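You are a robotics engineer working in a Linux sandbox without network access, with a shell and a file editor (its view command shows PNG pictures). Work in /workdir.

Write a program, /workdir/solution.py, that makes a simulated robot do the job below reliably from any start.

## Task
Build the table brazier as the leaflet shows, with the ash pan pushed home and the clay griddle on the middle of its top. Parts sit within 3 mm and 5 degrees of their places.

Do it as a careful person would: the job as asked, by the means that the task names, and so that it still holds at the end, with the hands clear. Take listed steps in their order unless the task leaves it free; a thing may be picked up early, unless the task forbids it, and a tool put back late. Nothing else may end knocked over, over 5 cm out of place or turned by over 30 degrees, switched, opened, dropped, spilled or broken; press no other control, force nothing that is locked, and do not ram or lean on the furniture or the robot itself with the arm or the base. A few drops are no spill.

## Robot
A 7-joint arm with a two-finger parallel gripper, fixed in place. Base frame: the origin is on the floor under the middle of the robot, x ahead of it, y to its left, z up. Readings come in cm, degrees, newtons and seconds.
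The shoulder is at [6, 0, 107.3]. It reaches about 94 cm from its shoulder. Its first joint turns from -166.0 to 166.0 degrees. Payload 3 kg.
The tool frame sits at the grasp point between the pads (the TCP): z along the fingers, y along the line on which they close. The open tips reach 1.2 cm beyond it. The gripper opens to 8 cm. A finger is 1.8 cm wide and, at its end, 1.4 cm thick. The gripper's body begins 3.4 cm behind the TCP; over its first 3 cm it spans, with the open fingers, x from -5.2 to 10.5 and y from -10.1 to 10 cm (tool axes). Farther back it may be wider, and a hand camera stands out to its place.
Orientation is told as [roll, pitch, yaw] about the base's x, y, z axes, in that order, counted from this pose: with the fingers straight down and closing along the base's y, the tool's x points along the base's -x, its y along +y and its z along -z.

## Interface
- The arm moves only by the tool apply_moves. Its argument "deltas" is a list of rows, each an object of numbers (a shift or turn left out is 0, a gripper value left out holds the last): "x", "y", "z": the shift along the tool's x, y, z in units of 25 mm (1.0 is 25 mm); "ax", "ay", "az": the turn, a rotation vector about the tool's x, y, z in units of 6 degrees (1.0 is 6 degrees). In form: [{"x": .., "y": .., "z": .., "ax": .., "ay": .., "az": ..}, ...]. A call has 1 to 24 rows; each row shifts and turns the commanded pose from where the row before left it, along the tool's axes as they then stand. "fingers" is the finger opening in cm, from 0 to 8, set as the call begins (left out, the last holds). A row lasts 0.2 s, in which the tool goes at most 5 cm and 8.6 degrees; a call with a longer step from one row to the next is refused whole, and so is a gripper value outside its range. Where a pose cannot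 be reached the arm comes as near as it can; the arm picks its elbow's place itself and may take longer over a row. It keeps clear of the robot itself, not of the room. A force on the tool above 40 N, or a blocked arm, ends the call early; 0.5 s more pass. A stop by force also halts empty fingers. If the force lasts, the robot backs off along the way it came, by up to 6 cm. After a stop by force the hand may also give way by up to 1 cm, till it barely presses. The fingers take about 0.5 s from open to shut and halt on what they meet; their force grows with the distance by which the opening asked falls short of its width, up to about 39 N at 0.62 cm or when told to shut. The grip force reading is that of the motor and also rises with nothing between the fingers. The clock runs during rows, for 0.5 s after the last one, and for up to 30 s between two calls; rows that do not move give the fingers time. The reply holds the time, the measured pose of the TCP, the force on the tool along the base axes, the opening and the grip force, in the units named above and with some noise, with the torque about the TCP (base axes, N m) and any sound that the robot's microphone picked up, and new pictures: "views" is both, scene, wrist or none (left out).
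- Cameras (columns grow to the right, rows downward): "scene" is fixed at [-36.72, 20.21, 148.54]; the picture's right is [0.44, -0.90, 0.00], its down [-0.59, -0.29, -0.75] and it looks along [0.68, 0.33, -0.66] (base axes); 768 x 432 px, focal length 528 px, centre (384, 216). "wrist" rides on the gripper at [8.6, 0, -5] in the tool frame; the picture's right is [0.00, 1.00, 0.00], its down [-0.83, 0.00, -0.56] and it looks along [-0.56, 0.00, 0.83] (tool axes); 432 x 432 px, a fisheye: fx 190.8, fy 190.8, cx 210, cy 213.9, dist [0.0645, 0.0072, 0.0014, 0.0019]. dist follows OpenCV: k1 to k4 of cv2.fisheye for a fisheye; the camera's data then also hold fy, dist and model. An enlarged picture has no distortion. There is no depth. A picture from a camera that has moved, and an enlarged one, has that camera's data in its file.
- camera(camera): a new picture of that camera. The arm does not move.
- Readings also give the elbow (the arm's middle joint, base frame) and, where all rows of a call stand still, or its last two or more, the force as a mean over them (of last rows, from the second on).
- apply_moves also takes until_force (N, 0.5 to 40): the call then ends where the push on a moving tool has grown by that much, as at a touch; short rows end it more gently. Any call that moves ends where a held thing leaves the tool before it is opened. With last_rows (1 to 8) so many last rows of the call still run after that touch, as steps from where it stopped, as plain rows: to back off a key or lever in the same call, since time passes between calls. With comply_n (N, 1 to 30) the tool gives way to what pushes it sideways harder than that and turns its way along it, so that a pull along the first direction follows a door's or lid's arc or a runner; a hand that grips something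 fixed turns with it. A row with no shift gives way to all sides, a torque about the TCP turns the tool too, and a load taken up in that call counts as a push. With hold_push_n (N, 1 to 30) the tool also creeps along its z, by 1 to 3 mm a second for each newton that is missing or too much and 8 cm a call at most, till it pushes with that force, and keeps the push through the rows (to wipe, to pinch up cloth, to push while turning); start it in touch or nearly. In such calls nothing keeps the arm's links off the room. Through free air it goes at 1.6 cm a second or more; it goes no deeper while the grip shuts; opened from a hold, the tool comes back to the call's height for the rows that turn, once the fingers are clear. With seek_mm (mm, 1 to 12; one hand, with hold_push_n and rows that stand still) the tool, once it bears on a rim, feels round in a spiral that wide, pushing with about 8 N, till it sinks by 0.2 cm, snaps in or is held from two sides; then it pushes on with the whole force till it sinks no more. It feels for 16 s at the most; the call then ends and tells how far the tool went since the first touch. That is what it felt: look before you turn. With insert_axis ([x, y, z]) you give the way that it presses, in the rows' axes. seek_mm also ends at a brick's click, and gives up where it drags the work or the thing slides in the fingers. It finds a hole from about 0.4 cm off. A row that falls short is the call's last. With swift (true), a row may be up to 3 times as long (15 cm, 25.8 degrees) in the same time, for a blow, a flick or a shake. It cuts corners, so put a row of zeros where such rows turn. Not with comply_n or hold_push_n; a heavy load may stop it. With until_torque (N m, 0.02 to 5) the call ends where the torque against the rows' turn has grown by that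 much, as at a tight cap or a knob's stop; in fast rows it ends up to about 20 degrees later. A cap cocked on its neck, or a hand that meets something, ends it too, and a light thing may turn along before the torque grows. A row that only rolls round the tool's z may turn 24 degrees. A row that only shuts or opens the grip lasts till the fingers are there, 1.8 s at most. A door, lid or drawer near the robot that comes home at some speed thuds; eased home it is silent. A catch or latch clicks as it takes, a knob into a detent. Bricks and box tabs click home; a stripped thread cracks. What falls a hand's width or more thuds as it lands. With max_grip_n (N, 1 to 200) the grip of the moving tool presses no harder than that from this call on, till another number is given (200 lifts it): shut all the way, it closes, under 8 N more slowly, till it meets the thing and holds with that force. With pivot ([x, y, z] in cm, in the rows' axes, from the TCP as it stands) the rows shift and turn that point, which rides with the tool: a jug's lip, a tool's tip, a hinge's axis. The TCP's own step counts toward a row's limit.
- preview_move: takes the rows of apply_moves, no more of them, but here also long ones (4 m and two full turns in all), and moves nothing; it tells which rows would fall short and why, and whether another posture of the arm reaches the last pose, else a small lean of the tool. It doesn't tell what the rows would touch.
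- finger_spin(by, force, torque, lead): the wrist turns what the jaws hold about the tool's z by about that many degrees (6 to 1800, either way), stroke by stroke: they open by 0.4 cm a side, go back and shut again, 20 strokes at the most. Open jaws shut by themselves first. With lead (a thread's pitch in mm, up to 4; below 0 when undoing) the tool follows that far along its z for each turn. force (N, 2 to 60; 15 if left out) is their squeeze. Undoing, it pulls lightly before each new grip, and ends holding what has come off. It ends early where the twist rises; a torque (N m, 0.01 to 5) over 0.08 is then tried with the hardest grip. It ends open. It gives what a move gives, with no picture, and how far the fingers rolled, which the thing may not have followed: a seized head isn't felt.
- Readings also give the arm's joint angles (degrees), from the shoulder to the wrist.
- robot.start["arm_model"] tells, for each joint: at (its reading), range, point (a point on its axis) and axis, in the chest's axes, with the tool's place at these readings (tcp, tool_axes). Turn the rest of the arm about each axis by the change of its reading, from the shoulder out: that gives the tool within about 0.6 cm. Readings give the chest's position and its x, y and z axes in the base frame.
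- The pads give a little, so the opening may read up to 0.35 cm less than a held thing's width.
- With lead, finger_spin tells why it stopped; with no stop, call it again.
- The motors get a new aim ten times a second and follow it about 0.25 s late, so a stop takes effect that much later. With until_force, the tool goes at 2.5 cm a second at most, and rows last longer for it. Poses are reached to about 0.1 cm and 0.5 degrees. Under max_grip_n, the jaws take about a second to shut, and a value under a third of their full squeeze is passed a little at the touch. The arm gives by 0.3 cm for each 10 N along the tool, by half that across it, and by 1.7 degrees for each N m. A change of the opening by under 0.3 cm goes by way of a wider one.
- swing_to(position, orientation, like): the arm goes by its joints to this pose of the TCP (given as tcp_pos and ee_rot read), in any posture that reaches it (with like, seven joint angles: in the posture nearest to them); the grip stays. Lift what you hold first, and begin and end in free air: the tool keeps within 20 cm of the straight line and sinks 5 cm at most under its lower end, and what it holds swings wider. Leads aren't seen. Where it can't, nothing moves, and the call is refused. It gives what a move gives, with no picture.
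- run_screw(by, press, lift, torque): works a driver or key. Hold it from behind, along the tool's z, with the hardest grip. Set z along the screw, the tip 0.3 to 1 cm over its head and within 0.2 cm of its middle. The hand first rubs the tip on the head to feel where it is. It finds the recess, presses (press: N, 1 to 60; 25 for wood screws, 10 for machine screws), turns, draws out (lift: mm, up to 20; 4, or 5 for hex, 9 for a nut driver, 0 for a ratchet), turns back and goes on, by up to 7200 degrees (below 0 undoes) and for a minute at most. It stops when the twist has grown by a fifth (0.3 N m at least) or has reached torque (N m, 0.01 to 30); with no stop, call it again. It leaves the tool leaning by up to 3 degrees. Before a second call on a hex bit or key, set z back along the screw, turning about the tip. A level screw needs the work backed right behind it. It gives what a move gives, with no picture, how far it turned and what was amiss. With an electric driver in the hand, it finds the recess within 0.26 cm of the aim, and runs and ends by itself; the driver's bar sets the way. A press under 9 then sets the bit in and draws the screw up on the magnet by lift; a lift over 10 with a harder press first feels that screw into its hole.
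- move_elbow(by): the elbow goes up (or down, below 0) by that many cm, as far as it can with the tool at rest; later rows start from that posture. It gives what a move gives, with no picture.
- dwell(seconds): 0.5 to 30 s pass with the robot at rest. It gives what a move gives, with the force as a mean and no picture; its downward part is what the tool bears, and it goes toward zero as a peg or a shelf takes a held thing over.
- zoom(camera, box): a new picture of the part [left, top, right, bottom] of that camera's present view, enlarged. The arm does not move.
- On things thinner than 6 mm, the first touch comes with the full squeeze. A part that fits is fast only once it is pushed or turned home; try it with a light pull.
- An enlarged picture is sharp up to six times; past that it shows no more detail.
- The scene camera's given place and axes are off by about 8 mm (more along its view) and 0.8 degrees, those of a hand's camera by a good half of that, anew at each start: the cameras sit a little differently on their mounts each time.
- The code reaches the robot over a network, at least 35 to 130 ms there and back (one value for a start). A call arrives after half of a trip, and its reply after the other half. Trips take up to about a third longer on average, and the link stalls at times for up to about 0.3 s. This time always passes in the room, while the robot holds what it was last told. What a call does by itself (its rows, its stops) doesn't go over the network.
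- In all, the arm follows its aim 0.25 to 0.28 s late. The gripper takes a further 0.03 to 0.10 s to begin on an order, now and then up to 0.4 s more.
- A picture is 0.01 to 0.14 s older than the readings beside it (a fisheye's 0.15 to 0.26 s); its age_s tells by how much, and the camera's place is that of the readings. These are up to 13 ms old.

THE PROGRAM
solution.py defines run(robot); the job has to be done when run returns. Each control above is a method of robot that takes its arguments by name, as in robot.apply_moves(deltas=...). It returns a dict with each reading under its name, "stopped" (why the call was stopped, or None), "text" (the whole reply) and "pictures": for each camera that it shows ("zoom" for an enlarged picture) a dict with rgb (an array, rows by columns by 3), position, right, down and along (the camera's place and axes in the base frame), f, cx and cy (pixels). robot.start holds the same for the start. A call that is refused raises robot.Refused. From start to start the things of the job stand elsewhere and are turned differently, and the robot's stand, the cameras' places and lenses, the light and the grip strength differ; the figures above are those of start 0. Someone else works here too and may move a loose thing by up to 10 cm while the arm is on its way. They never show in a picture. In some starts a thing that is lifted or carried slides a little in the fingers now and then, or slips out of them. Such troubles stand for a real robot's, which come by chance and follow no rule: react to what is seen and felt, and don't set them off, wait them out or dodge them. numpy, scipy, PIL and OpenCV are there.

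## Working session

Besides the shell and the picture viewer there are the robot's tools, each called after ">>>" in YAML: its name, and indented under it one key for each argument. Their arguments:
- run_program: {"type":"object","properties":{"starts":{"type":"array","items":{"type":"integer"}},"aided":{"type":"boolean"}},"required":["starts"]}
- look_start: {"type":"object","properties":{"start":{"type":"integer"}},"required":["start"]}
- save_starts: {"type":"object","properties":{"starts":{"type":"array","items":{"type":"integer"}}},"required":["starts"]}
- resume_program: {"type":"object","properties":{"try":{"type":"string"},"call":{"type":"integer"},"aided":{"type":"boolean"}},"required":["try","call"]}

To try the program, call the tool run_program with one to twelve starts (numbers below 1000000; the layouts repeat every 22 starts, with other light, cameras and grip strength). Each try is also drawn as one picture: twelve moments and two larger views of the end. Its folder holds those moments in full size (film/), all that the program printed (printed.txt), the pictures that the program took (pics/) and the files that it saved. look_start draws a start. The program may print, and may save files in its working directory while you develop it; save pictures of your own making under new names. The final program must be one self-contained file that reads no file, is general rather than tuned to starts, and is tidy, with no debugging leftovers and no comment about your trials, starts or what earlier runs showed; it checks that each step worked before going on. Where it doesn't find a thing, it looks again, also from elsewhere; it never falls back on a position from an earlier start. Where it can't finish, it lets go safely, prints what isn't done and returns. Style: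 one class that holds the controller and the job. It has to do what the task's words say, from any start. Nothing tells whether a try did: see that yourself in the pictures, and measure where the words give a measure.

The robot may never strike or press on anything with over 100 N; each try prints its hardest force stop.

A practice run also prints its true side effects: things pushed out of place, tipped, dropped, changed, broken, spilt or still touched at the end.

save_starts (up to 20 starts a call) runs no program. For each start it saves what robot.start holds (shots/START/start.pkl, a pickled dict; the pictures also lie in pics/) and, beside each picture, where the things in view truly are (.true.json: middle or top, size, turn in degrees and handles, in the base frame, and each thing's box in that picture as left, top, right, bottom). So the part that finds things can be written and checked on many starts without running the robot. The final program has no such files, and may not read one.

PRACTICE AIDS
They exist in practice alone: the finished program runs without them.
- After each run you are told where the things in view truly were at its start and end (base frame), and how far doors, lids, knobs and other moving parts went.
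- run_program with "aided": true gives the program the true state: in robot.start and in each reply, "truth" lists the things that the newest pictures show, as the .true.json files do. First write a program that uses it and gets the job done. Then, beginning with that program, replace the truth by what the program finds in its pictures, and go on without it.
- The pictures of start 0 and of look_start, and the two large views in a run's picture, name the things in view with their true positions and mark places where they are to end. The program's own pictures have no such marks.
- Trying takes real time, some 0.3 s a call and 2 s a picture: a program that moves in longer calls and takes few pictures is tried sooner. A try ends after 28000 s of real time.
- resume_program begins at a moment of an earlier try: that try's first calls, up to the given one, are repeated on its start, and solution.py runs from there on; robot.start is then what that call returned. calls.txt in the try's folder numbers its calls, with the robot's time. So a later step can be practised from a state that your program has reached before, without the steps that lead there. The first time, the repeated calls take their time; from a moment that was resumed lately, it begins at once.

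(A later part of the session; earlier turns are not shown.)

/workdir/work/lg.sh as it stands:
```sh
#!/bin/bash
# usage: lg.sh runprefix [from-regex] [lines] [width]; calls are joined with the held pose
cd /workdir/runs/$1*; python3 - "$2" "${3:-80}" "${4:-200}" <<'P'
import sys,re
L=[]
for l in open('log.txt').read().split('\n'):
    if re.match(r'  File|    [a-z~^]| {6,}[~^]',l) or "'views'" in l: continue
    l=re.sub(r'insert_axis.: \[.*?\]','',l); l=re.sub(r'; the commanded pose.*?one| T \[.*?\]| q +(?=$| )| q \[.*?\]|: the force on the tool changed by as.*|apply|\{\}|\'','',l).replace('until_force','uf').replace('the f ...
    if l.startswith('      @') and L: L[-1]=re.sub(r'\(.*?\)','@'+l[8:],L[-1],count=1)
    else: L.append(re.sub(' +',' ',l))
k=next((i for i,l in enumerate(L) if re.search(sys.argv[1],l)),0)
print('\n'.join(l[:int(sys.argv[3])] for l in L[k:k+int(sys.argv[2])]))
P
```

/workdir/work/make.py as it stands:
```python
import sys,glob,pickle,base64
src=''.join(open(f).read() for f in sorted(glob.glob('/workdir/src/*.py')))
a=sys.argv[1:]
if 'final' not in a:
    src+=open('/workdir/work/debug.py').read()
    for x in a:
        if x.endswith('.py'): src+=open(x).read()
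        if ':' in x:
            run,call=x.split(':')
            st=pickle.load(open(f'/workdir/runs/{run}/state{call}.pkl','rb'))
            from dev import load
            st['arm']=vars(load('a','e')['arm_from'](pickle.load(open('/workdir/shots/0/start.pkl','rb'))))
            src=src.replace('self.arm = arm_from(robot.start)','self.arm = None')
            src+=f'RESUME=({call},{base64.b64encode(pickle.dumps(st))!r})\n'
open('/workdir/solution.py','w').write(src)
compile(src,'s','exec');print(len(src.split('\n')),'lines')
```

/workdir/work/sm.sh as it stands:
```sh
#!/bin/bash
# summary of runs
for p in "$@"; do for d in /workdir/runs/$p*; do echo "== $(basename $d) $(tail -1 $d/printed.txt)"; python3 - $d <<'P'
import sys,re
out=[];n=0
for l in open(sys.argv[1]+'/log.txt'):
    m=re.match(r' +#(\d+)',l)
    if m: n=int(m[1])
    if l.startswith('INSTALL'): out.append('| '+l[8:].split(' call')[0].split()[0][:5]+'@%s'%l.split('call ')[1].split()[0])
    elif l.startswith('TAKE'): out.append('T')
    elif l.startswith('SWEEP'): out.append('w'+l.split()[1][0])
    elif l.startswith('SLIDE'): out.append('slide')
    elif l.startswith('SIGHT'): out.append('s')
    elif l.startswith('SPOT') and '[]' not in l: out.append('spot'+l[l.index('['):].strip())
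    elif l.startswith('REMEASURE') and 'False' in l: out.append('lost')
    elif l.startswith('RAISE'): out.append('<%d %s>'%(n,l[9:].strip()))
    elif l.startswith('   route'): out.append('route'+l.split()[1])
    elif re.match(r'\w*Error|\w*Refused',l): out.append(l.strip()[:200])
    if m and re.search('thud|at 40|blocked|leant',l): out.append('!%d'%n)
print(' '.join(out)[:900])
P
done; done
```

```bash
cd /workdir/work && python3 make.py && ./lg.sh 090_start624 'INSTALL handle' 75 160; ls /workdir/runs/090_start624/d0[0-2]*.jpg | xargs -n1 basename | tr '\n' ' '; ls -d /workdir/runs/*start8 /workdir/runs/*start{30,52,74,96,118,206,514,536,558,580,602,404} 2>/dev/null | xargs -n1 basename | tr '\n' ' '
```

```text
2369 lines
INSTALL handle wall call 55 cpu 38
ROUND call 55
 #56 t117.0 11 (19.43 6.75 14.99 | 0.1 -5.2 -39.5) F [0.9, 0.4, 0.8] w 1.3 0.1 
REMEASURE handle wall True (24.38 4.85 1.96 | 91.2 -4.0 -111.1) change (-0.03 0.09 -0.01 | 0.0 0.0 0.0) d006_re_handle_wall
REMEASURE handle wall True (9.80 11.33 1.83 | 91.1 2.8 87.7) change (-0.04 0.15 0.02 | 1.1 0.3 1.0) d007_re_handle_wall
TAKE handle wall (-0.00 1.90 7.24 | -0.0 60.8 90.0) open 6.800000000000001 scoop 61 short 0.0
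 #59 t122.9 7 {fingers: 6.8} (18.71 7.24 9.67 | -4.8 30.6 -23.6) F [-0.2, 1.4, 0.3] w 6.82 0.1 
REMEASURE handle wall True (24.35 4.85 1.95 | 91.2 -3.9 -111.2) change (0.01 -0.01 0.03 | -0.0 -0.0 -0.1) d008_re_handle_wall
 #62 t125.9 3 {uf: 6} (18.61 6.97 6.02 | -4.5 30.8 -23.4) F [0.2, -0.9, 0.3] w 6.82 0.1
 #63 t127.8 7 {uf: 5} (18.69 7.07 3.63 | -4.4 30.7 -23.4) F [0.9, 0.7, 0.4] w 6.82 0.1 
 #64 t129.4 4 {fingers: 0.0} (18.69 7.09 3.64 | -4.4 30.7 -23.4) F [0.36, -0.07, 0.15] w 5.19 28.6
 #65 t131.5 12 {uf: 15} (18.75 7.16 5.99 | -4.3 30.6 -23.4) F [0.9, 0.4, 0.1] w 0.0 19.8 STOP 8: the held thing left the tool 
RAISE in take the handle wall slipped out of the fingers
PRINT the handle wall slipped out of the fingers
 #66 t133.7 6 {uf: 10, fingers: 1.5} (18.77 7.19 10.02 | -4.3 30.6 -23.4) F [0.4, -0.7, 0.4] w 1.47 0.0
AGAIN call 66
 #67 t136.5 11 (21.07 10.22 23.32 | 0.1 20.1 51.9) F [1.0, 0.3, 0.2] w 1.47 0.2 
 #69 t140.2 11 (14.87 8.13 23.17 | 0.3 -5.0 -17.8) F [0.4, -0.1, 0.0] w 1.47 0.0 
 #71 t145.5 19 (20.60 3.58 23.22 | 0.0 -4.8 122.0) F [0.4, 0.4, -0.2] w 1.47 0.1 
 #72 t146.4 move_0 {by: 0.58} (20.61 3.57 23.25 | 0.0 -4.8 121.8) F [0.1, 0.1, 0.3] w 1.47 0.0 
 BASE (0.01 -0.03 -0.02 | -0.0 -0.0 0.0) 0.80/1621
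REMEASURE draught wall True (18.22 -12.25 0.82 | -0.5 0.0 -177.6) change (0.00 -0.03 0.00 | -0.3 0.0 0.2) d009_re_draught_wall
REMEASURE handle wall True (9.65 11.67 1.67 | 89.7 4.0 84.4) change (0.31 -0.16 -0.15 | -1.2 -3.2 -1.1) d010_re_handle_wall
REMEASURE rack True (17.98 -6.18 0.02 | 0.0 0.0 2.4) change (0.02 -0.00 -0.00 | 0.0 -0.0 0.1) d011_re_rack
REMEASURE grate True (34.75 19.25 0.01 | 0.0 0.0 91.7) change (0.05 -0.00 -0.00 | -0.0 0.0 0.0) d012_re_grate
REMEASURE ash pan True (36.74 -3.38 0.01 | 0.0 0.0 12.3) change (-0.02 0.11 -0.00 | -0.0 0.0 -0.1) d013_re_ash_pan
FOUND handle wall 0.81 (23.84 4.30 1.95 | 90.9 -3.0 -114.1) fallen False placed False d014_again
ROUND call 73
 #74 t171.3 22 (19.05 6.70 15.09 | 0.1 -4.8 -39.6) F [0.5, -0.7, 0.1] w 1.47 0.2 
 BASE (0.01 0.07 0.01 | -0.0 -0.0 -0.4) 0.80/277
REMEASURE handle wall True (23.82 4.46 2.03 | 91.3 -3.8 -113.8) change (-0.06 0.09 0.02 | 0.5 -0.0 0.8) d015_re_handle_wall
REMEASURE handle wall True (9.56 11.64 1.84 | 90.9 3.2 84.9) change (-0.04 0.17 -0.01 | 1.2 0.1 0.8) d016_re_handle_wall
SLIDE handle wall (18.17 6.74 4.99 | 0.0 5.0 135.0) [ 1.8 -1.8 0. ] 
 #77 t184.5 23 {fingers: 0.0} (18.29 6.69 10.92 | 0.2 5.0 135.1) F [0.3, -0.3, 0.9] w 0.0 21.9 
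 #78 t185.6 move_0 {by: 1.17} (18.31 6.66 10.90 | 0.1 5.2 135.1) F [0.2, -0.5, -0.2] w 0.0 22.0 
REMEASURE handle wall True (23.82 4.44 2.02 | 91.5 -3.7 -113.8) change (0.02 -0.01 -0.01 | 0.2 0.0 -0.1) d017_re_handle_wall
 #81 t189.3 7 {uf: 5} (18.17 6.66 5.65 | -0.3 5.1 135.1) F [-0.4, -0.1, -0.6] w 0.0 22.2 
 #82 t191.6 11 {uf: 4} (18.09 6.67 5.01 | -0.3 5.1 135.1) F [0.3, -0.4, 0.6] w 0.0 21.8 STOP 9
 #83 t192.8 3 {hold_push_n: 7, } (18.11 6.68 4.97 | -0.3 5.1 135.1) F [-1.25, -2.11, 6.09] w 0.0 22.0
 #84 t194.8 7 {hold_push_n: 7, } (19.80 5.08 4.94 | -0.4 4.8 135.0) F [-2.4, 2.5, 6.1] w 0.0 21.9 
 #85 t196.9 4 {uf: 10} (19.95 4.84 8.65 | -0.5 4.8 135.0) F [-0.8, 0.1, -0.3] w 0.0 22.3
ROUND call 85
 #86 t202.9 24 (20.65 5.32 15.09 | -0.4 -5.2 -40.8) F [-0.4, 1.2, 0.9] w 0.0 22.2 
REMEASURE handle wall True (25.35 3.14 2.02 | 91.3 -3.9 -114.2) change (-0.19 0.02 0.29 | -0.3 -0.4 0.2) d018_re_handle_wall
REMEASURE handle wall False (9.56 11.64 1.84 | 90.9 3.2 84.9) change (-0.00 0.00 0.00 | 0.0 0.0 0.0) d019_re_handle_wall
TAKE handle wall (-0.00 1.70 7.08 | -0.0 60.0 90.0) open 6.800000000000001 scoop 46 short 0.0
 #89 t208.3 5 {fingers: 6.8} (19.47 5.72 9.51 | -3.8 14.4 -25.3) F [-1.1, 1.0, -0.4] w 6.78 0.1
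REMEASURE handle wall True (25.35 3.13 2.01 | 91.2 -3.9 -114.2) change (0.00 -0.01 -0.01 | -0.1 -0.0 -0.0) d020_re_handle_wall
 #92 t211.3 3 {uf: 6} (19.60 5.85 6.00 | -3.8 14.4 -25.3) F [0.4, -1.1, -0.2] w 6.78 0.1
 #93 t213.3 7 {uf: 5} (19.61 5.66 3.55 | -3.8 14.5 -25.3) F [-0.4, 0.5, -0.3] w 6.78 0.1 
 #94 t214.8 4 {fingers: 0.0} (19.65 5.70 3.59 | -4.2 14.5 -25.5) F [-0.15, -0.45, 1.97] w 5.19 27.8
 #95 t218.4 14 {uf: 15} (19.61 5.70 7.64 | -4.0 30.2 -26.0) F [0.0, -0.7, -4.6] w 5.2 27.8 
 #96 t220.1 6 {uf: 15} @(21.07 4.59 3.58 | 29.6 -3.5 -114.1) F [0.5, 0.5, -4.2] w 5.2 28.1
 #97 t221.3 3 (19.52 5.69 10.59 | -4.0 30.1 -26.0) F [-0.07, 0.14, -4.58] w 5.2 27.8
RAISE in take something came up with the handle wall
PRINT something came up with the handle wall
 #98 t222.9 4 (19.73 5.71 7.57 | -4.5 14.6 -25.4) F [-0.5, 1.5, -4.8] w 5.2 27.3
 #99 t223.7 1 {uf: 6} @(22.83 3.78 1.34 | 45.3 -4.0 -114.3) F [0.0, 0.1, -4.5] w 5.2 28.0
 #100 t225.0 4 {uf: 4} @(22.93 3.79 0.25 | 45.3 -4.0 -114.3) F [0.7, 0.5, -4.1] w 5.2 27.6
 #101 t226.4 3 {fingers: 6.8} (19.68 5.62 6.48 | -4.1 14.3 -25.6) F [-0.12, -0.02, -0.71] w 6.83 0.0
 #102 t229.3 5 {uf: 10} (19.86 5.61 12.26 | -4.0 14.3 -25.6) F [0.4, -0.5, -0.2] w 6.83 0.1
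 #103 t231.4 5 {uf: 10, fingers: 8.0} (19.82 5.57 16.35 | -4.0 14.3 -25.6) F [-0.2, -1.0, 0.1] w 8.01 0.1
AGAIN call 103
 #104 t234.3 11 (22.97 8.47 23.07 | 0.1 20.3 50.3) F [0.2, -0.6, 0.4] w 8.01 0.1 
 #106 t238.0 11 (16.49 6.42 23.15 | 0.3 -5.2 -19.9) F [-0.5, -0.2, -0.7] w 8.01 0.0 
 #108 t243.2 19 (22.15 1.77 23.40 | 0.0 -4.7 120.2) F [0.3, 0.3, -0.5] w 8.01 0.0 
 BASE (-0.01 -0.09 -0.01 | -0.0 0.0 0.2) 0.79/1528
REMEASURE draught wall False (18.25 -12.18 0.82 | -0.5 0.0 -177.4) change (0.00 0.00 0.00 | 0.0 0.0 -0.0) d021_re_draught_wall
REMEASURE handle wall False (9.61 11.70 1.85 | 90.9 3.2 84.7) change (-0.00 0.00 0.00 | 0.0 0.0 0.0) d022_re_handle_wall
REMEASURE rack True (18.58 -6.35 0.02 | 0.0 0.0 1.3) change (0.57 -0.27 -0.00 | -0.0 0.0 -1.2) d023_re_rack
REMEASURE grate True (34.69 19.33 0.01 | 0.0 -0.0 91.8) change (-0.03 0.02 -0.00 | -0.0 0.0 -0.1) d024_re_grate
REMEASURE ash pan True (36.74 -3.23 0.01 | 0.0 0.0 12.3) change (-0.00 0.03 -0.00 | -0.0 0.0 -0.2) d025_re_ash_pan
FOUND handle wall 0.80 (26.35 2.86 1.88 | 89.6 -5.3 -113.8) fallen False placed False d026_again
ROUND call 109
 #110 t260.0 21 (13.27 11.78 15.03 | 0.3 -4.6 -33.1) F [-0.7, 0.0, -0.5] w 8.01 0.0 
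d001_spot.jpg d002_re_pierced_wall.jpg d003_re_pierced_wall.jpg d004_sight_pierced_wall.jpg d005_re_pierced_wall.jpg d006_re_handle_wall.jpg d007_re_handle_wall.jpg d008_re_handle_wall.jpg d009_re_draught_wall.jpg d010_re_handle_wall.jpg d011_re_rack.jpg d012_re_grate.jpg d013_re_ash_pan.jpg d014_again.jpg d015_re_handle_wall.jpg d016_re_handle_wall.jpg d017_re_handle_wall.jpg d018_re_handle_wall.jpg d019_re_handle_wall.jpg d020_re_handle_wall.jpg d021_re_draught_wall.jpg d022_re_handle_wall.jpg d023_re_rack.jpg d024_re_grate.jpg d025_re_ash_pan.jpg d026_again.jpg d027_re_handle_wall.jpg d028_re_handle_wall.jpg d029_re_handle_wall.jpg 008_start8 037_start206 041_start404 046_start404 047_start404 048_start404 049_start404 050_start404 052_start8 053_start206 062_start514 069_start536 078_start8 083_start558 084_start580 087_start602 
```

View /workdir/runs/090_start624/d006_re_handle_wall.jpg

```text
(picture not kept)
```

>>> run_program:
  starts: [641,642,643,644,645,646,647,648,649,650,651,652]

```text
start 641: the program ran to its end; ended at 600 s after 303 calls; force stops 0; side effects: none; picture: runs/093_start641/film.png
truly, at the start (base frame, cm): pierced wall middle [42.1, 42.0, 79.3], turned -4.0 degrees; handle wall middle [42.4, 45.3, 79.3], turned -4.0 degrees; handle wall middle [39.5, 57.3, 75.6], turned -15.0 degrees; draught wall middle [41.9, 38.7, 79.3], turned -4.0 degrees; ash pan middle [59.0, 42.3, 75.7], turned -17.0 degrees; fire grate middle [56.9, 64.8, 75.5], turned -16.0 degrees; pot frame middle [1.0, 62.5, 75.0], turned 0.0 degrees; clay griddle middle [3.0, 44.0, 75.5], turned 20.0 degrees; brazier base middle [23.5, 49.1, 79.9], turned 0.0 degrees
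truly, at the end (base frame, cm): handle wall middle [30.2, 50.5, 80.3], turned -91.0 degrees; handle wall middle [16.7, 50.7, 80.3], turned 89.0 degrees; draught wall middle [23.5, 44.1, 80.3], turned -1.0 degrees; ash pan middle [23.5, 48.6, 77.5], turned -1.0 degrees; fire grate middle [23.5, 50.7, 81.1], turned -1.0 degrees; pot frame middle [23.5, 50.7, 85.9], turned -1.0 degrees; clay griddle middle [23.6, 50.7, 88.5], turned -1.0 degrees; brazier base middle [23.5, 49.3, 79.9], turned -1.0 degrees; wall rack middle [42.3, 44.6, 75.1], turned -4.0 degrees; brazier leaflet middle [26.5, 80.4, 87.3], turned 0.0 degrees
calls 303 t 599.8 real 759 cpu 115

start 642: the program ran to its end; ended at 623 s after 316 calls; force stops 0; side effects: none; picture: runs/093_start642/film.png
truly, at the start (base frame, cm): pierced wall middle [43.0, 37.2, 79.3], turned 0.0 degrees; handle wall middle [31.1, 58.2, 75.5], turned -168.0 degrees; handle wall middle [42.8, 29.0, 75.8], turned 38.0 degrees; draught wall middle [43.0, 33.9, 79.3], turned 0.0 degrees; ash pan middle [58.5, 41.1, 75.7], turned 0.0 degrees; fire grate middle [56.0, 58.0, 75.5], turned 0.0 degrees; pot frame middle [1.0, 57.5, 75.0], turned 0.0 degrees; clay griddle middle [3.0, 39.0, 75.5], turned 20.0 degrees; brazier base middle [23.5, 44.1, 79.9], turned 0.0 degrees; brazier leaflet middle [26.5, 75.4, 87.3], turned 0.0 degrees
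truly, at the end (base frame, cm): handle wall middle [16.7, 45.4, 80.3], turned 89.0 degrees; handle wall middle [30.2, 45.3, 80.3], turned -91.0 degrees; draught wall middle [23.4, 38.9, 80.3], turned -1.0 degrees; ash pan middle [23.5, 43.4, 77.5], turned -1.0 degrees; fire grate middle [23.6, 45.4, 81.1], turned -1.0 degrees; pot frame middle [23.4, 45.5, 85.9], turned 0.0 degrees; clay griddle middle [23.5, 45.5, 88.5], turned -1.0 degrees; brazier base middle [23.5, 44.1, 79.9], turned -1.0 degrees; wall rack middle [43.0, 39.7, 75.1], turned 1.0 degrees; brazier leaflet middle [26.5, 75.4, 87.3], turned 0.0 degrees
calls 316 t 623.3 real 788 cpu 121

start 643: the program ran to its end; ended at 646 s after 321 calls; force stops 0; side effects: none; picture: runs/093_start643/film.png
truly, at the start (base frame, cm): pierced wall middle [58.8, 4.4, 79.3], turned -44.0 degrees; handle wall middle [61.1, 6.7, 79.3], turned -44.0 degrees; handle wall middle [72.8, 18.9, 75.5], turned -99.0 degrees; draught wall middle [56.5, 2.0, 79.3], turned -44.0 degrees; ash pan middle [74.0, -3.1, 75.7], turned -36.0 degrees; fire grate middle [87.8, 8.8, 75.5], turned 143.0 degrees; pot frame middle [44.9, 50.6, 75.0], turned -45.0 degrees; clay griddle middle [33.2, 36.1, 75.5], turned -25.0 degrees; wall rack middle [60.8, 6.4, 75.1], turned -44.0 degrees
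truly, at the end (base frame, cm): handle wall middle [57.1, 21.5, 80.3], turned -135.0 degrees; draught wall middle [47.8, 21.6, 80.3], turned -44.0 degrees; ash pan middle [50.8, 24.7, 77.5], turned -44.0 degrees; fire grate middle [52.4, 26.3, 81.1], turned 135.0 degrees; pot frame middle [52.4, 26.4, 85.9], turned -44.0 degrees; clay griddle middle [52.3, 26.3, 88.5], turned -46.0 degrees; brazier base middle [51.4, 25.3, 79.9], turned -44.0 degrees; wall rack middle [60.7, 6.3, 75.1], turned -44.0 degrees; brazier leaflet middle [75.6, 45.2, 87.3], turned -45.0 degrees
calls 321 t 645.6 real 783 cpu 129

start 644: the program ran to its end; ended at 639 s after 349 calls; force stops 0; side effects: none; picture: runs/093_start644/film.png
truly, at the start (base frame, cm): pierced wall middle [51.8, 37.6, 79.3], turned -7.0 degrees; handle wall middle [65.8, 49.1, 75.5], turned -162.0 degrees; handle wall middle [51.4, 52.7, 75.6], turned 128.0 degrees; draught wall middle [51.4, 34.3, 79.3], turned -7.0 degrees; ash pan middle [70.3, 34.0, 75.7], turned -28.0 degrees; fire grate middle [69.3, 62.4, 75.5], turned 69.0 degrees; pot frame middle [11.0, 57.5, 75.0], turned 0.0 degrees; clay griddle middle [11.5, 38.1, 75.5], turned 166.0 degrees; ring bracket middle [-11.1, 47.6, 75.7], turned 4.0 degrees; hinge fork middle [-10.7, 37.5, 76.8], turned 0.0 degrees; column sleeve middle [-20.0, 38.5, 77.7], turned 0.0 degrees; hinge pin middle [-30.0, 35.7, 74.9], turned 0.0 degrees; brazier base middle [33.5, 44.1, 79.9], turned 0.0 degrees; orange press base middle [-35.2, 51.5, 81.2], turned 0.0 degrees
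truly, at the end (base frame, cm): handle wall middle [40.3, 45.5, 80.3], turned -90.0 degrees; draught wall middle [33.7, 38.9, 80.3], turned 1.0 degrees; ash pan middle [33.5, 43.4, 77.5], turned 1.0 degrees; pot frame middle [33.5, 45.3, 85.9], turned 1.0 degrees; clay griddle middle [33.6, 45.4, 88.5], turned -179.0 degrees; brazier base middle [33.6, 44.1, 79.9], turned 1.0 degrees; wall rack middle [51.9, 40.7, 75.1], turned -6.0 degrees; brazier leaflet middle [36.5, 75.4, 87.3], turned 0.0 degrees
calls 349 t 639.3 real 778 cpu 106

start 645: the program ran to its end; ended at 523 s after 276 calls; force stops 0; side effects: none; picture: runs/093_start645/film.png
truly, at the start (base frame, cm): pierced wall middle [48.1, 34.1, 79.3], turned -2.0 degrees; handle wall middle [45.5, 57.2, 75.5], turned -50.0 degrees; handle wall middle [48.3, 41.9, 79.3], turned -2.0 degrees; draught wall middle [48.0, 30.8, 79.3], turned -2.0 degrees; ash pan middle [63.4, 39.7, 75.7], turned -1.0 degrees; fire grate middle [62.6, 58.2, 75.5], turned 82.0 degrees; pot frame middle [6.0, 57.5, 75.0], turned 0.0 degrees; clay griddle middle [8.0, 39.0, 75.5], turned 20.0 degrees; wall rack middle [48.2, 36.9, 75.1], turned -2.0 degrees; brazier base middle [28.5, 44.1, 79.9], turned 0.0 degrees
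truly, at the end (base frame, cm): handle wall middle [21.9, 45.5, 80.3], turned 90.0 degrees; handle wall middle [35.4, 45.5, 80.3], turned -90.0 degrees; draught wall middle [28.5, 39.0, 80.3], turned 0.0 degrees; ash pan middle [28.6, 43.5, 77.5], turned 0.0 degrees; fire grate middle [28.6, 45.6, 81.1], turned 0.0 degrees; pot frame middle [28.6, 45.5, 85.9], turned 0.0 degrees; clay griddle middle [28.6, 45.5, 88.5], turned 1.0 degrees; brazier base middle [28.6, 44.2, 79.9], turned 0.0 degrees; brazier leaflet middle [31.5, 75.4, 87.3], turned 0.0 degrees; wall rack middle [48.2, 36.9, 75.1], turned -2.0 degrees
calls 276 t 523.2 real 627 cpu 87

start 646: the program ran to its end; ended at 596 s after 224 calls; force stops 0; side effects: none; picture: runs/093_start646/film.png
truly, at the start (base frame, cm): pierced wall middle [46.6, 36.6, 79.3], turned 2.0 degrees; handle wall middle [42.8, 56.8, 75.9], turned 88.0 degrees; handle wall middle [48.7, 52.0, 76.0], turned -111.0 degrees; draught wall middle [46.8, 33.3, 79.3], turned 2.0 degrees; ash pan middle [64.5, 46.7, 75.7], turned 12.0 degrees; fire grate middle [63.3, 64.9, 75.5], turned 92.0 degrees; pot frame middle [6.2, 55.9, 75.0], turned 178.0 degrees; clay griddle middle [8.0, 37.1, 75.5], turned 175.0 degrees
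truly, at the end (base frame, cm): pierced wall middle [28.4, 52.0, 80.3], turned 0.0 degrees; handle wall middle [41.4, 55.5, 75.7], turned 97.0 degrees; handle wall middle [48.2, 51.7, 75.7], turned -101.0 degrees; draught wall middle [47.5, 32.1, 79.3], turned 1.0 degrees; ash pan middle [64.5, 46.7, 75.7], turned 12.0 degrees; fire grate middle [63.3, 64.9, 75.5], turned 92.0 degrees; pot frame middle [6.2, 55.9, 75.0], turned 178.0 degrees; clay griddle middle [8.0, 37.1, 75.5], turned 175.0 degrees; wall rack middle [47.4, 38.2, 75.1], turned 1.0 degrees; brazier base middle [28.5, 44.2, 79.9], turned 0.0 degrees; brazier leaflet middle [31.5, 75.4, 87.3], turned 0.0 degrees
Not done: handle wall, handle wall, draught wall, ash pan, grate, pot frame, griddle
calls 224 t 596.1 real 792 cpu 180

start 647: the program ran to its end; ended at 584 s after 293 calls; force stops 0; side effects: none; picture: runs/093_start647/film.png
truly, at the start (base frame, cm): pierced wall middle [41.3, 39.5, 79.3], turned 1.0 degrees; handle wall middle [40.8, 59.4, 75.5], turned 157.0 degrees; handle wall middle [41.3, 47.4, 79.3], turned 1.0 degrees; draught wall middle [41.4, 36.2, 79.3], turned 1.0 degrees; ash pan middle [58.5, 45.9, 75.7], turned 10.0 degrees; fire grate middle [59.1, 63.6, 75.5], turned 9.0 degrees; pot frame middle [1.0, 62.5, 75.0], turned 0.0 degrees; clay griddle middle [4.8, 43.1, 75.5], turned 87.0 degrees; brazier base middle [23.5, 49.1, 79.9], turned 0.0 degrees; hinge fork middle [-20.7, 42.5, 76.8], turned 0.0 degrees
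truly, at the end (base frame, cm): pierced wall middle [23.4, 57.2, 80.3], turned 0.0 degrees; handle wall middle [16.6, 50.4, 80.3], turned 90.0 degrees; handle wall middle [30.2, 50.6, 80.3], turned -90.0 degrees; draught wall middle [23.5, 44.0, 80.3], turned 0.0 degrees; ash pan middle [23.6, 48.5, 77.5], turned 0.0 degrees; fire grate middle [23.5, 50.4, 81.1], turned 0.0 degrees; pot frame middle [23.4, 50.6, 85.9], turned 0.0 degrees; clay griddle middle [23.4, 50.6, 88.5], turned -179.0 degrees; brazier base middle [23.5, 49.2, 79.9], turned 0.0 degrees; wall rack middle [41.3, 42.3, 75.1], turned 1.0 degrees; brazier leaflet middle [26.5, 80.4, 87.3], turned 0.0 degrees
calls 293 t 583.7 real 744 cpu 117

start 648: the program ran to its end; ended at 621 s after 300 calls; force stops 0; side effects: none; picture: runs/093_start648/film.png
truly, at the start (base frame, cm): pierced wall middle [54.8, 1.5, 79.3], turned -34.0 degrees; handle wall middle [75.9, 11.4, 75.5], turned 148.0 degrees; handle wall middle [59.2, 8.0, 79.3], turned -34.0 degrees; draught wall middle [52.9, -1.2, 79.3], turned -34.0 degrees; ash pan middle [70.1, -6.2, 75.7], turned -45.0 degrees; fire grate middle [92.7, 16.0, 75.5], turned -52.0 degrees; pot frame middle [41.4, 47.0, 75.0], turned -45.0 degrees; clay griddle middle [25.8, 35.6, 75.5], turned -122.0 degrees; wall rack middle [56.4, 3.8, 75.1], turned -34.0 degrees; brazier base middle [47.8, 21.7, 79.9], turned -45.0 degrees
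truly, at the end (base frame, cm): handle wall middle [44.0, 27.5, 80.3], turned 45.0 degrees; draught wall middle [44.1, 18.1, 80.3], turned -45.0 degrees; ash pan middle [47.3, 21.2, 77.5], turned -45.0 degrees; pot frame middle [48.7, 22.7, 85.9], turned -45.0 degrees; clay griddle middle [48.7, 22.8, 88.5], turned -46.0 degrees; brazier base middle [47.8, 21.7, 79.9], turned -45.0 degrees; wall rack middle [56.3, 3.8, 75.1], turned -34.0 degrees; brazier leaflet middle [72.3, 41.5, 87.3], turned -45.0 degrees
calls 300 t 621.2 real 757 cpu 115

start 649: the program ran to its end; ended at 719 s after 359 calls; force stops 0; side effects: none; picture: runs/093_start649/film.png
truly, at the start (base frame, cm): pierced wall middle [52.1, 34.1, 79.3], turned -3.0 degrees; handle wall middle [52.3, 37.4, 79.3], turned -3.0 degrees; handle wall middle [53.0, 56.4, 75.5], turned 153.0 degrees; draught wall middle [51.9, 30.8, 79.3], turned -3.0 degrees; ash pan middle [68.2, 36.7, 75.7], turned 169.0 degrees; fire grate middle [70.0, 58.6, 75.5], turned 15.0 degrees; pot frame middle [13.1, 56.8, 75.0], turned -5.0 degrees; clay griddle middle [9.9, 35.7, 75.5], turned -25.0 degrees; brazier base middle [33.5, 44.1, 79.9], turned 0.0 degrees; brazier leaflet middle [36.5, 75.4, 87.3], turned 0.0 degrees; wall rack middle [52.3, 36.9, 75.1], turned -3.0 degrees; ring bracket middle [-11.1, 47.6, 75.7], turned 4.0 degrees
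truly, at the end (base frame, cm): pierced wall middle [33.5, 52.0, 80.3], turned 0.0 degrees; handle wall middle [40.3, 45.6, 80.3], turned -90.0 degrees; handle wall middle [26.8, 45.5, 80.3], turned 90.0 degrees; draught wall middle [33.6, 39.0, 80.3], turned 0.0 degrees; ash pan middle [33.7, 43.5, 77.5], turned 0.0 degrees; fire grate middle [33.6, 45.5, 81.1], turned 0.0 degrees; pot frame middle [33.6, 45.5, 85.9], turned 1.0 degrees; clay griddle middle [33.6, 45.4, 88.5], turned 1.0 degrees; brazier base middle [33.5, 44.2, 79.9], turned 0.0 degrees; wall rack middle [52.3, 36.9, 75.1], turned -3.0 degrees; brazier leaflet middle [36.5, 75.4, 87.3], turned 0.0 degrees
calls 359 t 718.6 real 829 cpu 131

start 650: the program ran to its end; ended at 609 s after 318 calls; force stops 0; side effects: none; picture: runs/093_start650/film.png
truly, at the start (base frame, cm): pierced wall middle [42.0, 34.8, 79.3], turned 4.0 degrees; handle wall middle [41.6, 54.6, 75.5], turned -169.0 degrees; handle wall middle [41.5, 42.6, 79.3], turned 4.0 degrees; draught wall middle [42.2, 31.5, 79.3], turned 4.0 degrees; ash pan middle [58.8, 38.5, 75.7], turned -25.0 degrees; fire grate middle [58.0, 60.4, 75.5], turned 84.0 degrees; pot frame middle [0.0, 56.8, 75.0], turned -5.0 degrees; clay griddle middle [2.5, 34.5, 75.5], turned 110.0 degrees; brazier base middle [23.5, 44.1, 79.9], turned 0.0 degrees; wall rack middle [41.8, 37.6, 75.1], turned 4.0 degrees; brazier leaflet middle [25.3, 76.0, 87.3], turned -1.0 degrees
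truly, at the end (base frame, cm): handle wall middle [16.7, 45.6, 80.3], turned 90.0 degrees; draught wall middle [23.4, 38.9, 80.3], turned 0.0 degrees; ash pan middle [23.6, 43.4, 77.5], turned 0.0 degrees; fire grate middle [23.5, 45.6, 81.1], turned 0.0 degrees; pot frame middle [23.4, 45.5, 85.9], turned 0.0 degrees; clay griddle middle [23.6, 45.5, 88.5], turned -179.0 degrees; brazier base middle [23.5, 44.1, 79.9], turned 0.0 degrees; wall rack middle [41.8, 37.5, 75.1], turned 4.0 degrees; brazier leaflet middle [25.3, 76.0, 87.3], turned -1.0 degrees
calls 318 t 609.3 real 758 cpu 117

start 651: the program ran to its end; ended at 471 s after 245 calls; force stops 0; side effects: none; picture: runs/093_start651/film.png
truly, at the start (base frame, cm): pierced wall middle [48.6, 39.4, 79.3], turned -3.0 degrees; handle wall middle [48.8, 42.7, 79.3], turned -3.0 degrees; handle wall middle [49.0, 47.3, 79.3], turned -3.0 degrees; draught wall middle [48.5, 36.1, 79.3], turned -3.0 degrees; ash pan middle [64.9, 47.0, 75.7], turned -8.0 degrees; fire grate middle [48.1, 60.4, 75.5], turned 82.0 degrees; pot frame middle [6.0, 62.5, 75.0], turned 0.0 degrees; clay griddle middle [8.0, 44.0, 75.5], turned 20.0 degrees; hinge fork middle [-15.7, 42.5, 76.8], turned 0.0 degrees; ring bracket middle [-16.1, 52.6, 75.7], turned 4.0 degrees; column sleeve middle [-25.0, 43.5, 77.7], turned 0.0 degrees; brazier base middle [28.5, 49.1, 79.9], turned 0.0 degrees
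truly, at the end (base frame, cm): handle wall middle [35.3, 50.5, 80.3], turned -90.0 degrees; handle wall middle [21.7, 50.6, 80.3], turned 90.0 degrees; draught wall middle [28.4, 44.0, 80.3], turned 0.0 degrees; ash pan middle [28.4, 48.5, 77.5], turned 0.0 degrees; fire grate middle [28.5, 50.6, 81.1], turned 0.0 degrees; pot frame middle [28.5, 50.5, 85.9], turned 0.0 degrees; clay griddle middle [28.4, 50.5, 88.5], turned 1.0 degrees; brazier base middle [28.5, 49.2, 79.9], turned 0.0 degrees; brazier leaflet middle [31.5, 80.4, 87.3], turned 0.0 degrees; wall rack middle [48.7, 42.2, 75.1], turned -2.0 degrees
calls 245 t 470.9 real 623 cpu 88

start 652: the program ran to its end; ended at 755 s after 348 calls; force stops 0; side effects: none; picture: runs/093_start652/film.png
truly, at the start (base frame, cm): pierced wall middle [56.9, 37.0, 79.3], turned -6.0 degrees; handle wall middle [57.2, 40.3, 79.3], turned -6.0 degrees; handle wall middle [40.7, 58.7, 75.5], turned -179.0 degrees; draught wall middle [56.6, 33.7, 79.3], turned -6.0 degrees; ash pan middle [72.3, 37.3, 75.7], turned 177.0 degrees; fire grate middle [60.1, 57.7, 75.5], turned 2.0 degrees; pot frame middle [11.0, 57.5, 75.0], turned 0.0 degrees; clay griddle middle [13.0, 39.0, 75.5], turned 20.0 degrees; brazier base middle [33.5, 44.1, 79.9], turned 0.0 degrees; ring bracket middle [-11.1, 47.6, 75.7], turned 4.0 degrees; hinge fork middle [-10.7, 37.5, 76.8], turned 0.0 degrees; brazier leaflet middle [36.5, 75.4, 87.3], turned 0.0 degrees; column sleeve middle [-20.0, 38.5, 77.7], turned 0.0 degrees
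truly, at the end (base frame, cm): handle wall middle [40.3, 45.5, 80.3], turned -90.0 degrees; draught wall middle [33.6, 39.0, 80.3], turned 0.0 degrees; ash pan middle [33.5, 43.4, 77.5], turned 0.0 degrees; fire grate middle [33.5, 45.5, 81.1], turned 0.0 degrees; pot frame middle [33.6, 45.5, 85.9], turned 0.0 degrees; clay griddle middle [33.6, 45.5, 88.5], turned 1.0 degrees; brazier base middle [33.5, 44.1, 79.9], turned 0.0 degrees; wall rack middle [57.2, 39.6, 75.1], turned -6.0 degrees; brazier leaflet middle [36.5, 75.4, 87.3], turned 0.0 degrees
calls 348 t 754.6 real 899 cpu 160
```

```bash
cd /workdir/work && ./sm.sh 093 2>&1 | cut -c1-330 | grep -v '^==' 
```

```text
| pierc@20 T s | handl@46 T s | handl@73 slide T s s | draug@124 T s wT | ash@162 T s s | grate@199 slide T s s s | pot@246 T s s | gridd@275 T s s
| pierc@20 T s wT | handl@56 T s route-0.7 s | handl@88 T s s wT | draug@142 T s wT | ash@179 T s route-0.2 s | grate@228 T s s | pot@255 T s s | gridd@285 T s s
| pierc@20 T s wT | handl@59 T s wT | handl@87 T s s wT | draug@138 T s wT | ash@170 T s s | grate@210 slide T s s | pot@251 T s s | gridd@280 T lost <287 take the griddle is no longer where it was> T s s
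| pierc@21 T s wF s | handl@60 T s s wT T s wT | handl@141 T s s wF s wT | draug@188 T s | ash@214 T s s | grate@252 slide T s s | pot@294 T s s | gridd@320 T s s
| pierc@20 T s wT | handl@49 T s | handl@76 slide T s s wT | draug@137 T s | ash@164 T s s | grate@198 T s s | pot@224 T s s | gridd@253 T s s
| pierc@20 T s | handl@47 T <57 take the handle wall slipped out of the fingers> slide lost T <85 take the handle wall slipped out of the fingers> lost lost T <102 take the handle wall slipped out of the fingers> lost slide lost T <134 take something came up with the handle wall> lost T <155 take the handle wall slipped out of t
| pierc@20 T s | handl@48 T s | handl@73 T s s | draug@109 T s wT | ash@140 T s s | grate@178 slide T s <203 travel the grate slipped out of the fingers> T s s | pot@237 T s s s | gridd@268 T s s
| pierc@20 T s | handl@48 T s | handl@74 T s route-0.2 s | draug@109 T s wT | ash@145 T s s | grate@188 slide T s s | pot@231 T lost <238 take the pot frame is no longer where it was> T s s | gridd@274 T s s
| pierc@20 T s wT | handl@48 T s wT | handl@75 T s s wT | draug@122 T s wT | ash@153 slide lost <159 slide the ash pan is no longer where it was> T <172 take the hand met something on the way to the ash pan> slide <181 slide the fingers did not come to bear on the ash pan> T <190 take the hand met something on the way to the ash
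| pierc@20 T s wT | handl@53 T s | handl@78 T s s | draug@115 T s wT | ash@151 T lost <156 take the ash pan is no longer where it was> T s T s s | grate@217 T s s s | pot@256 T s s | gridd@287 T s s
| pierc@20 T s wT | handl@47 T s | handl@73 T s wT | draug@100 T s | ash@134 T s s | grate@170 T s s | pot@195 T s s | gridd@220 T s s
| pierc@20 T s wT | handl@50 T <62 travel the handle wall slipped out of the fingers> slide slide slide slide T s s | handl@141 slide T s s | draug@184 T s | ash@215 T s T s s | grate@270 T s s | pot@295 T s s | gridd@324 T s s
```

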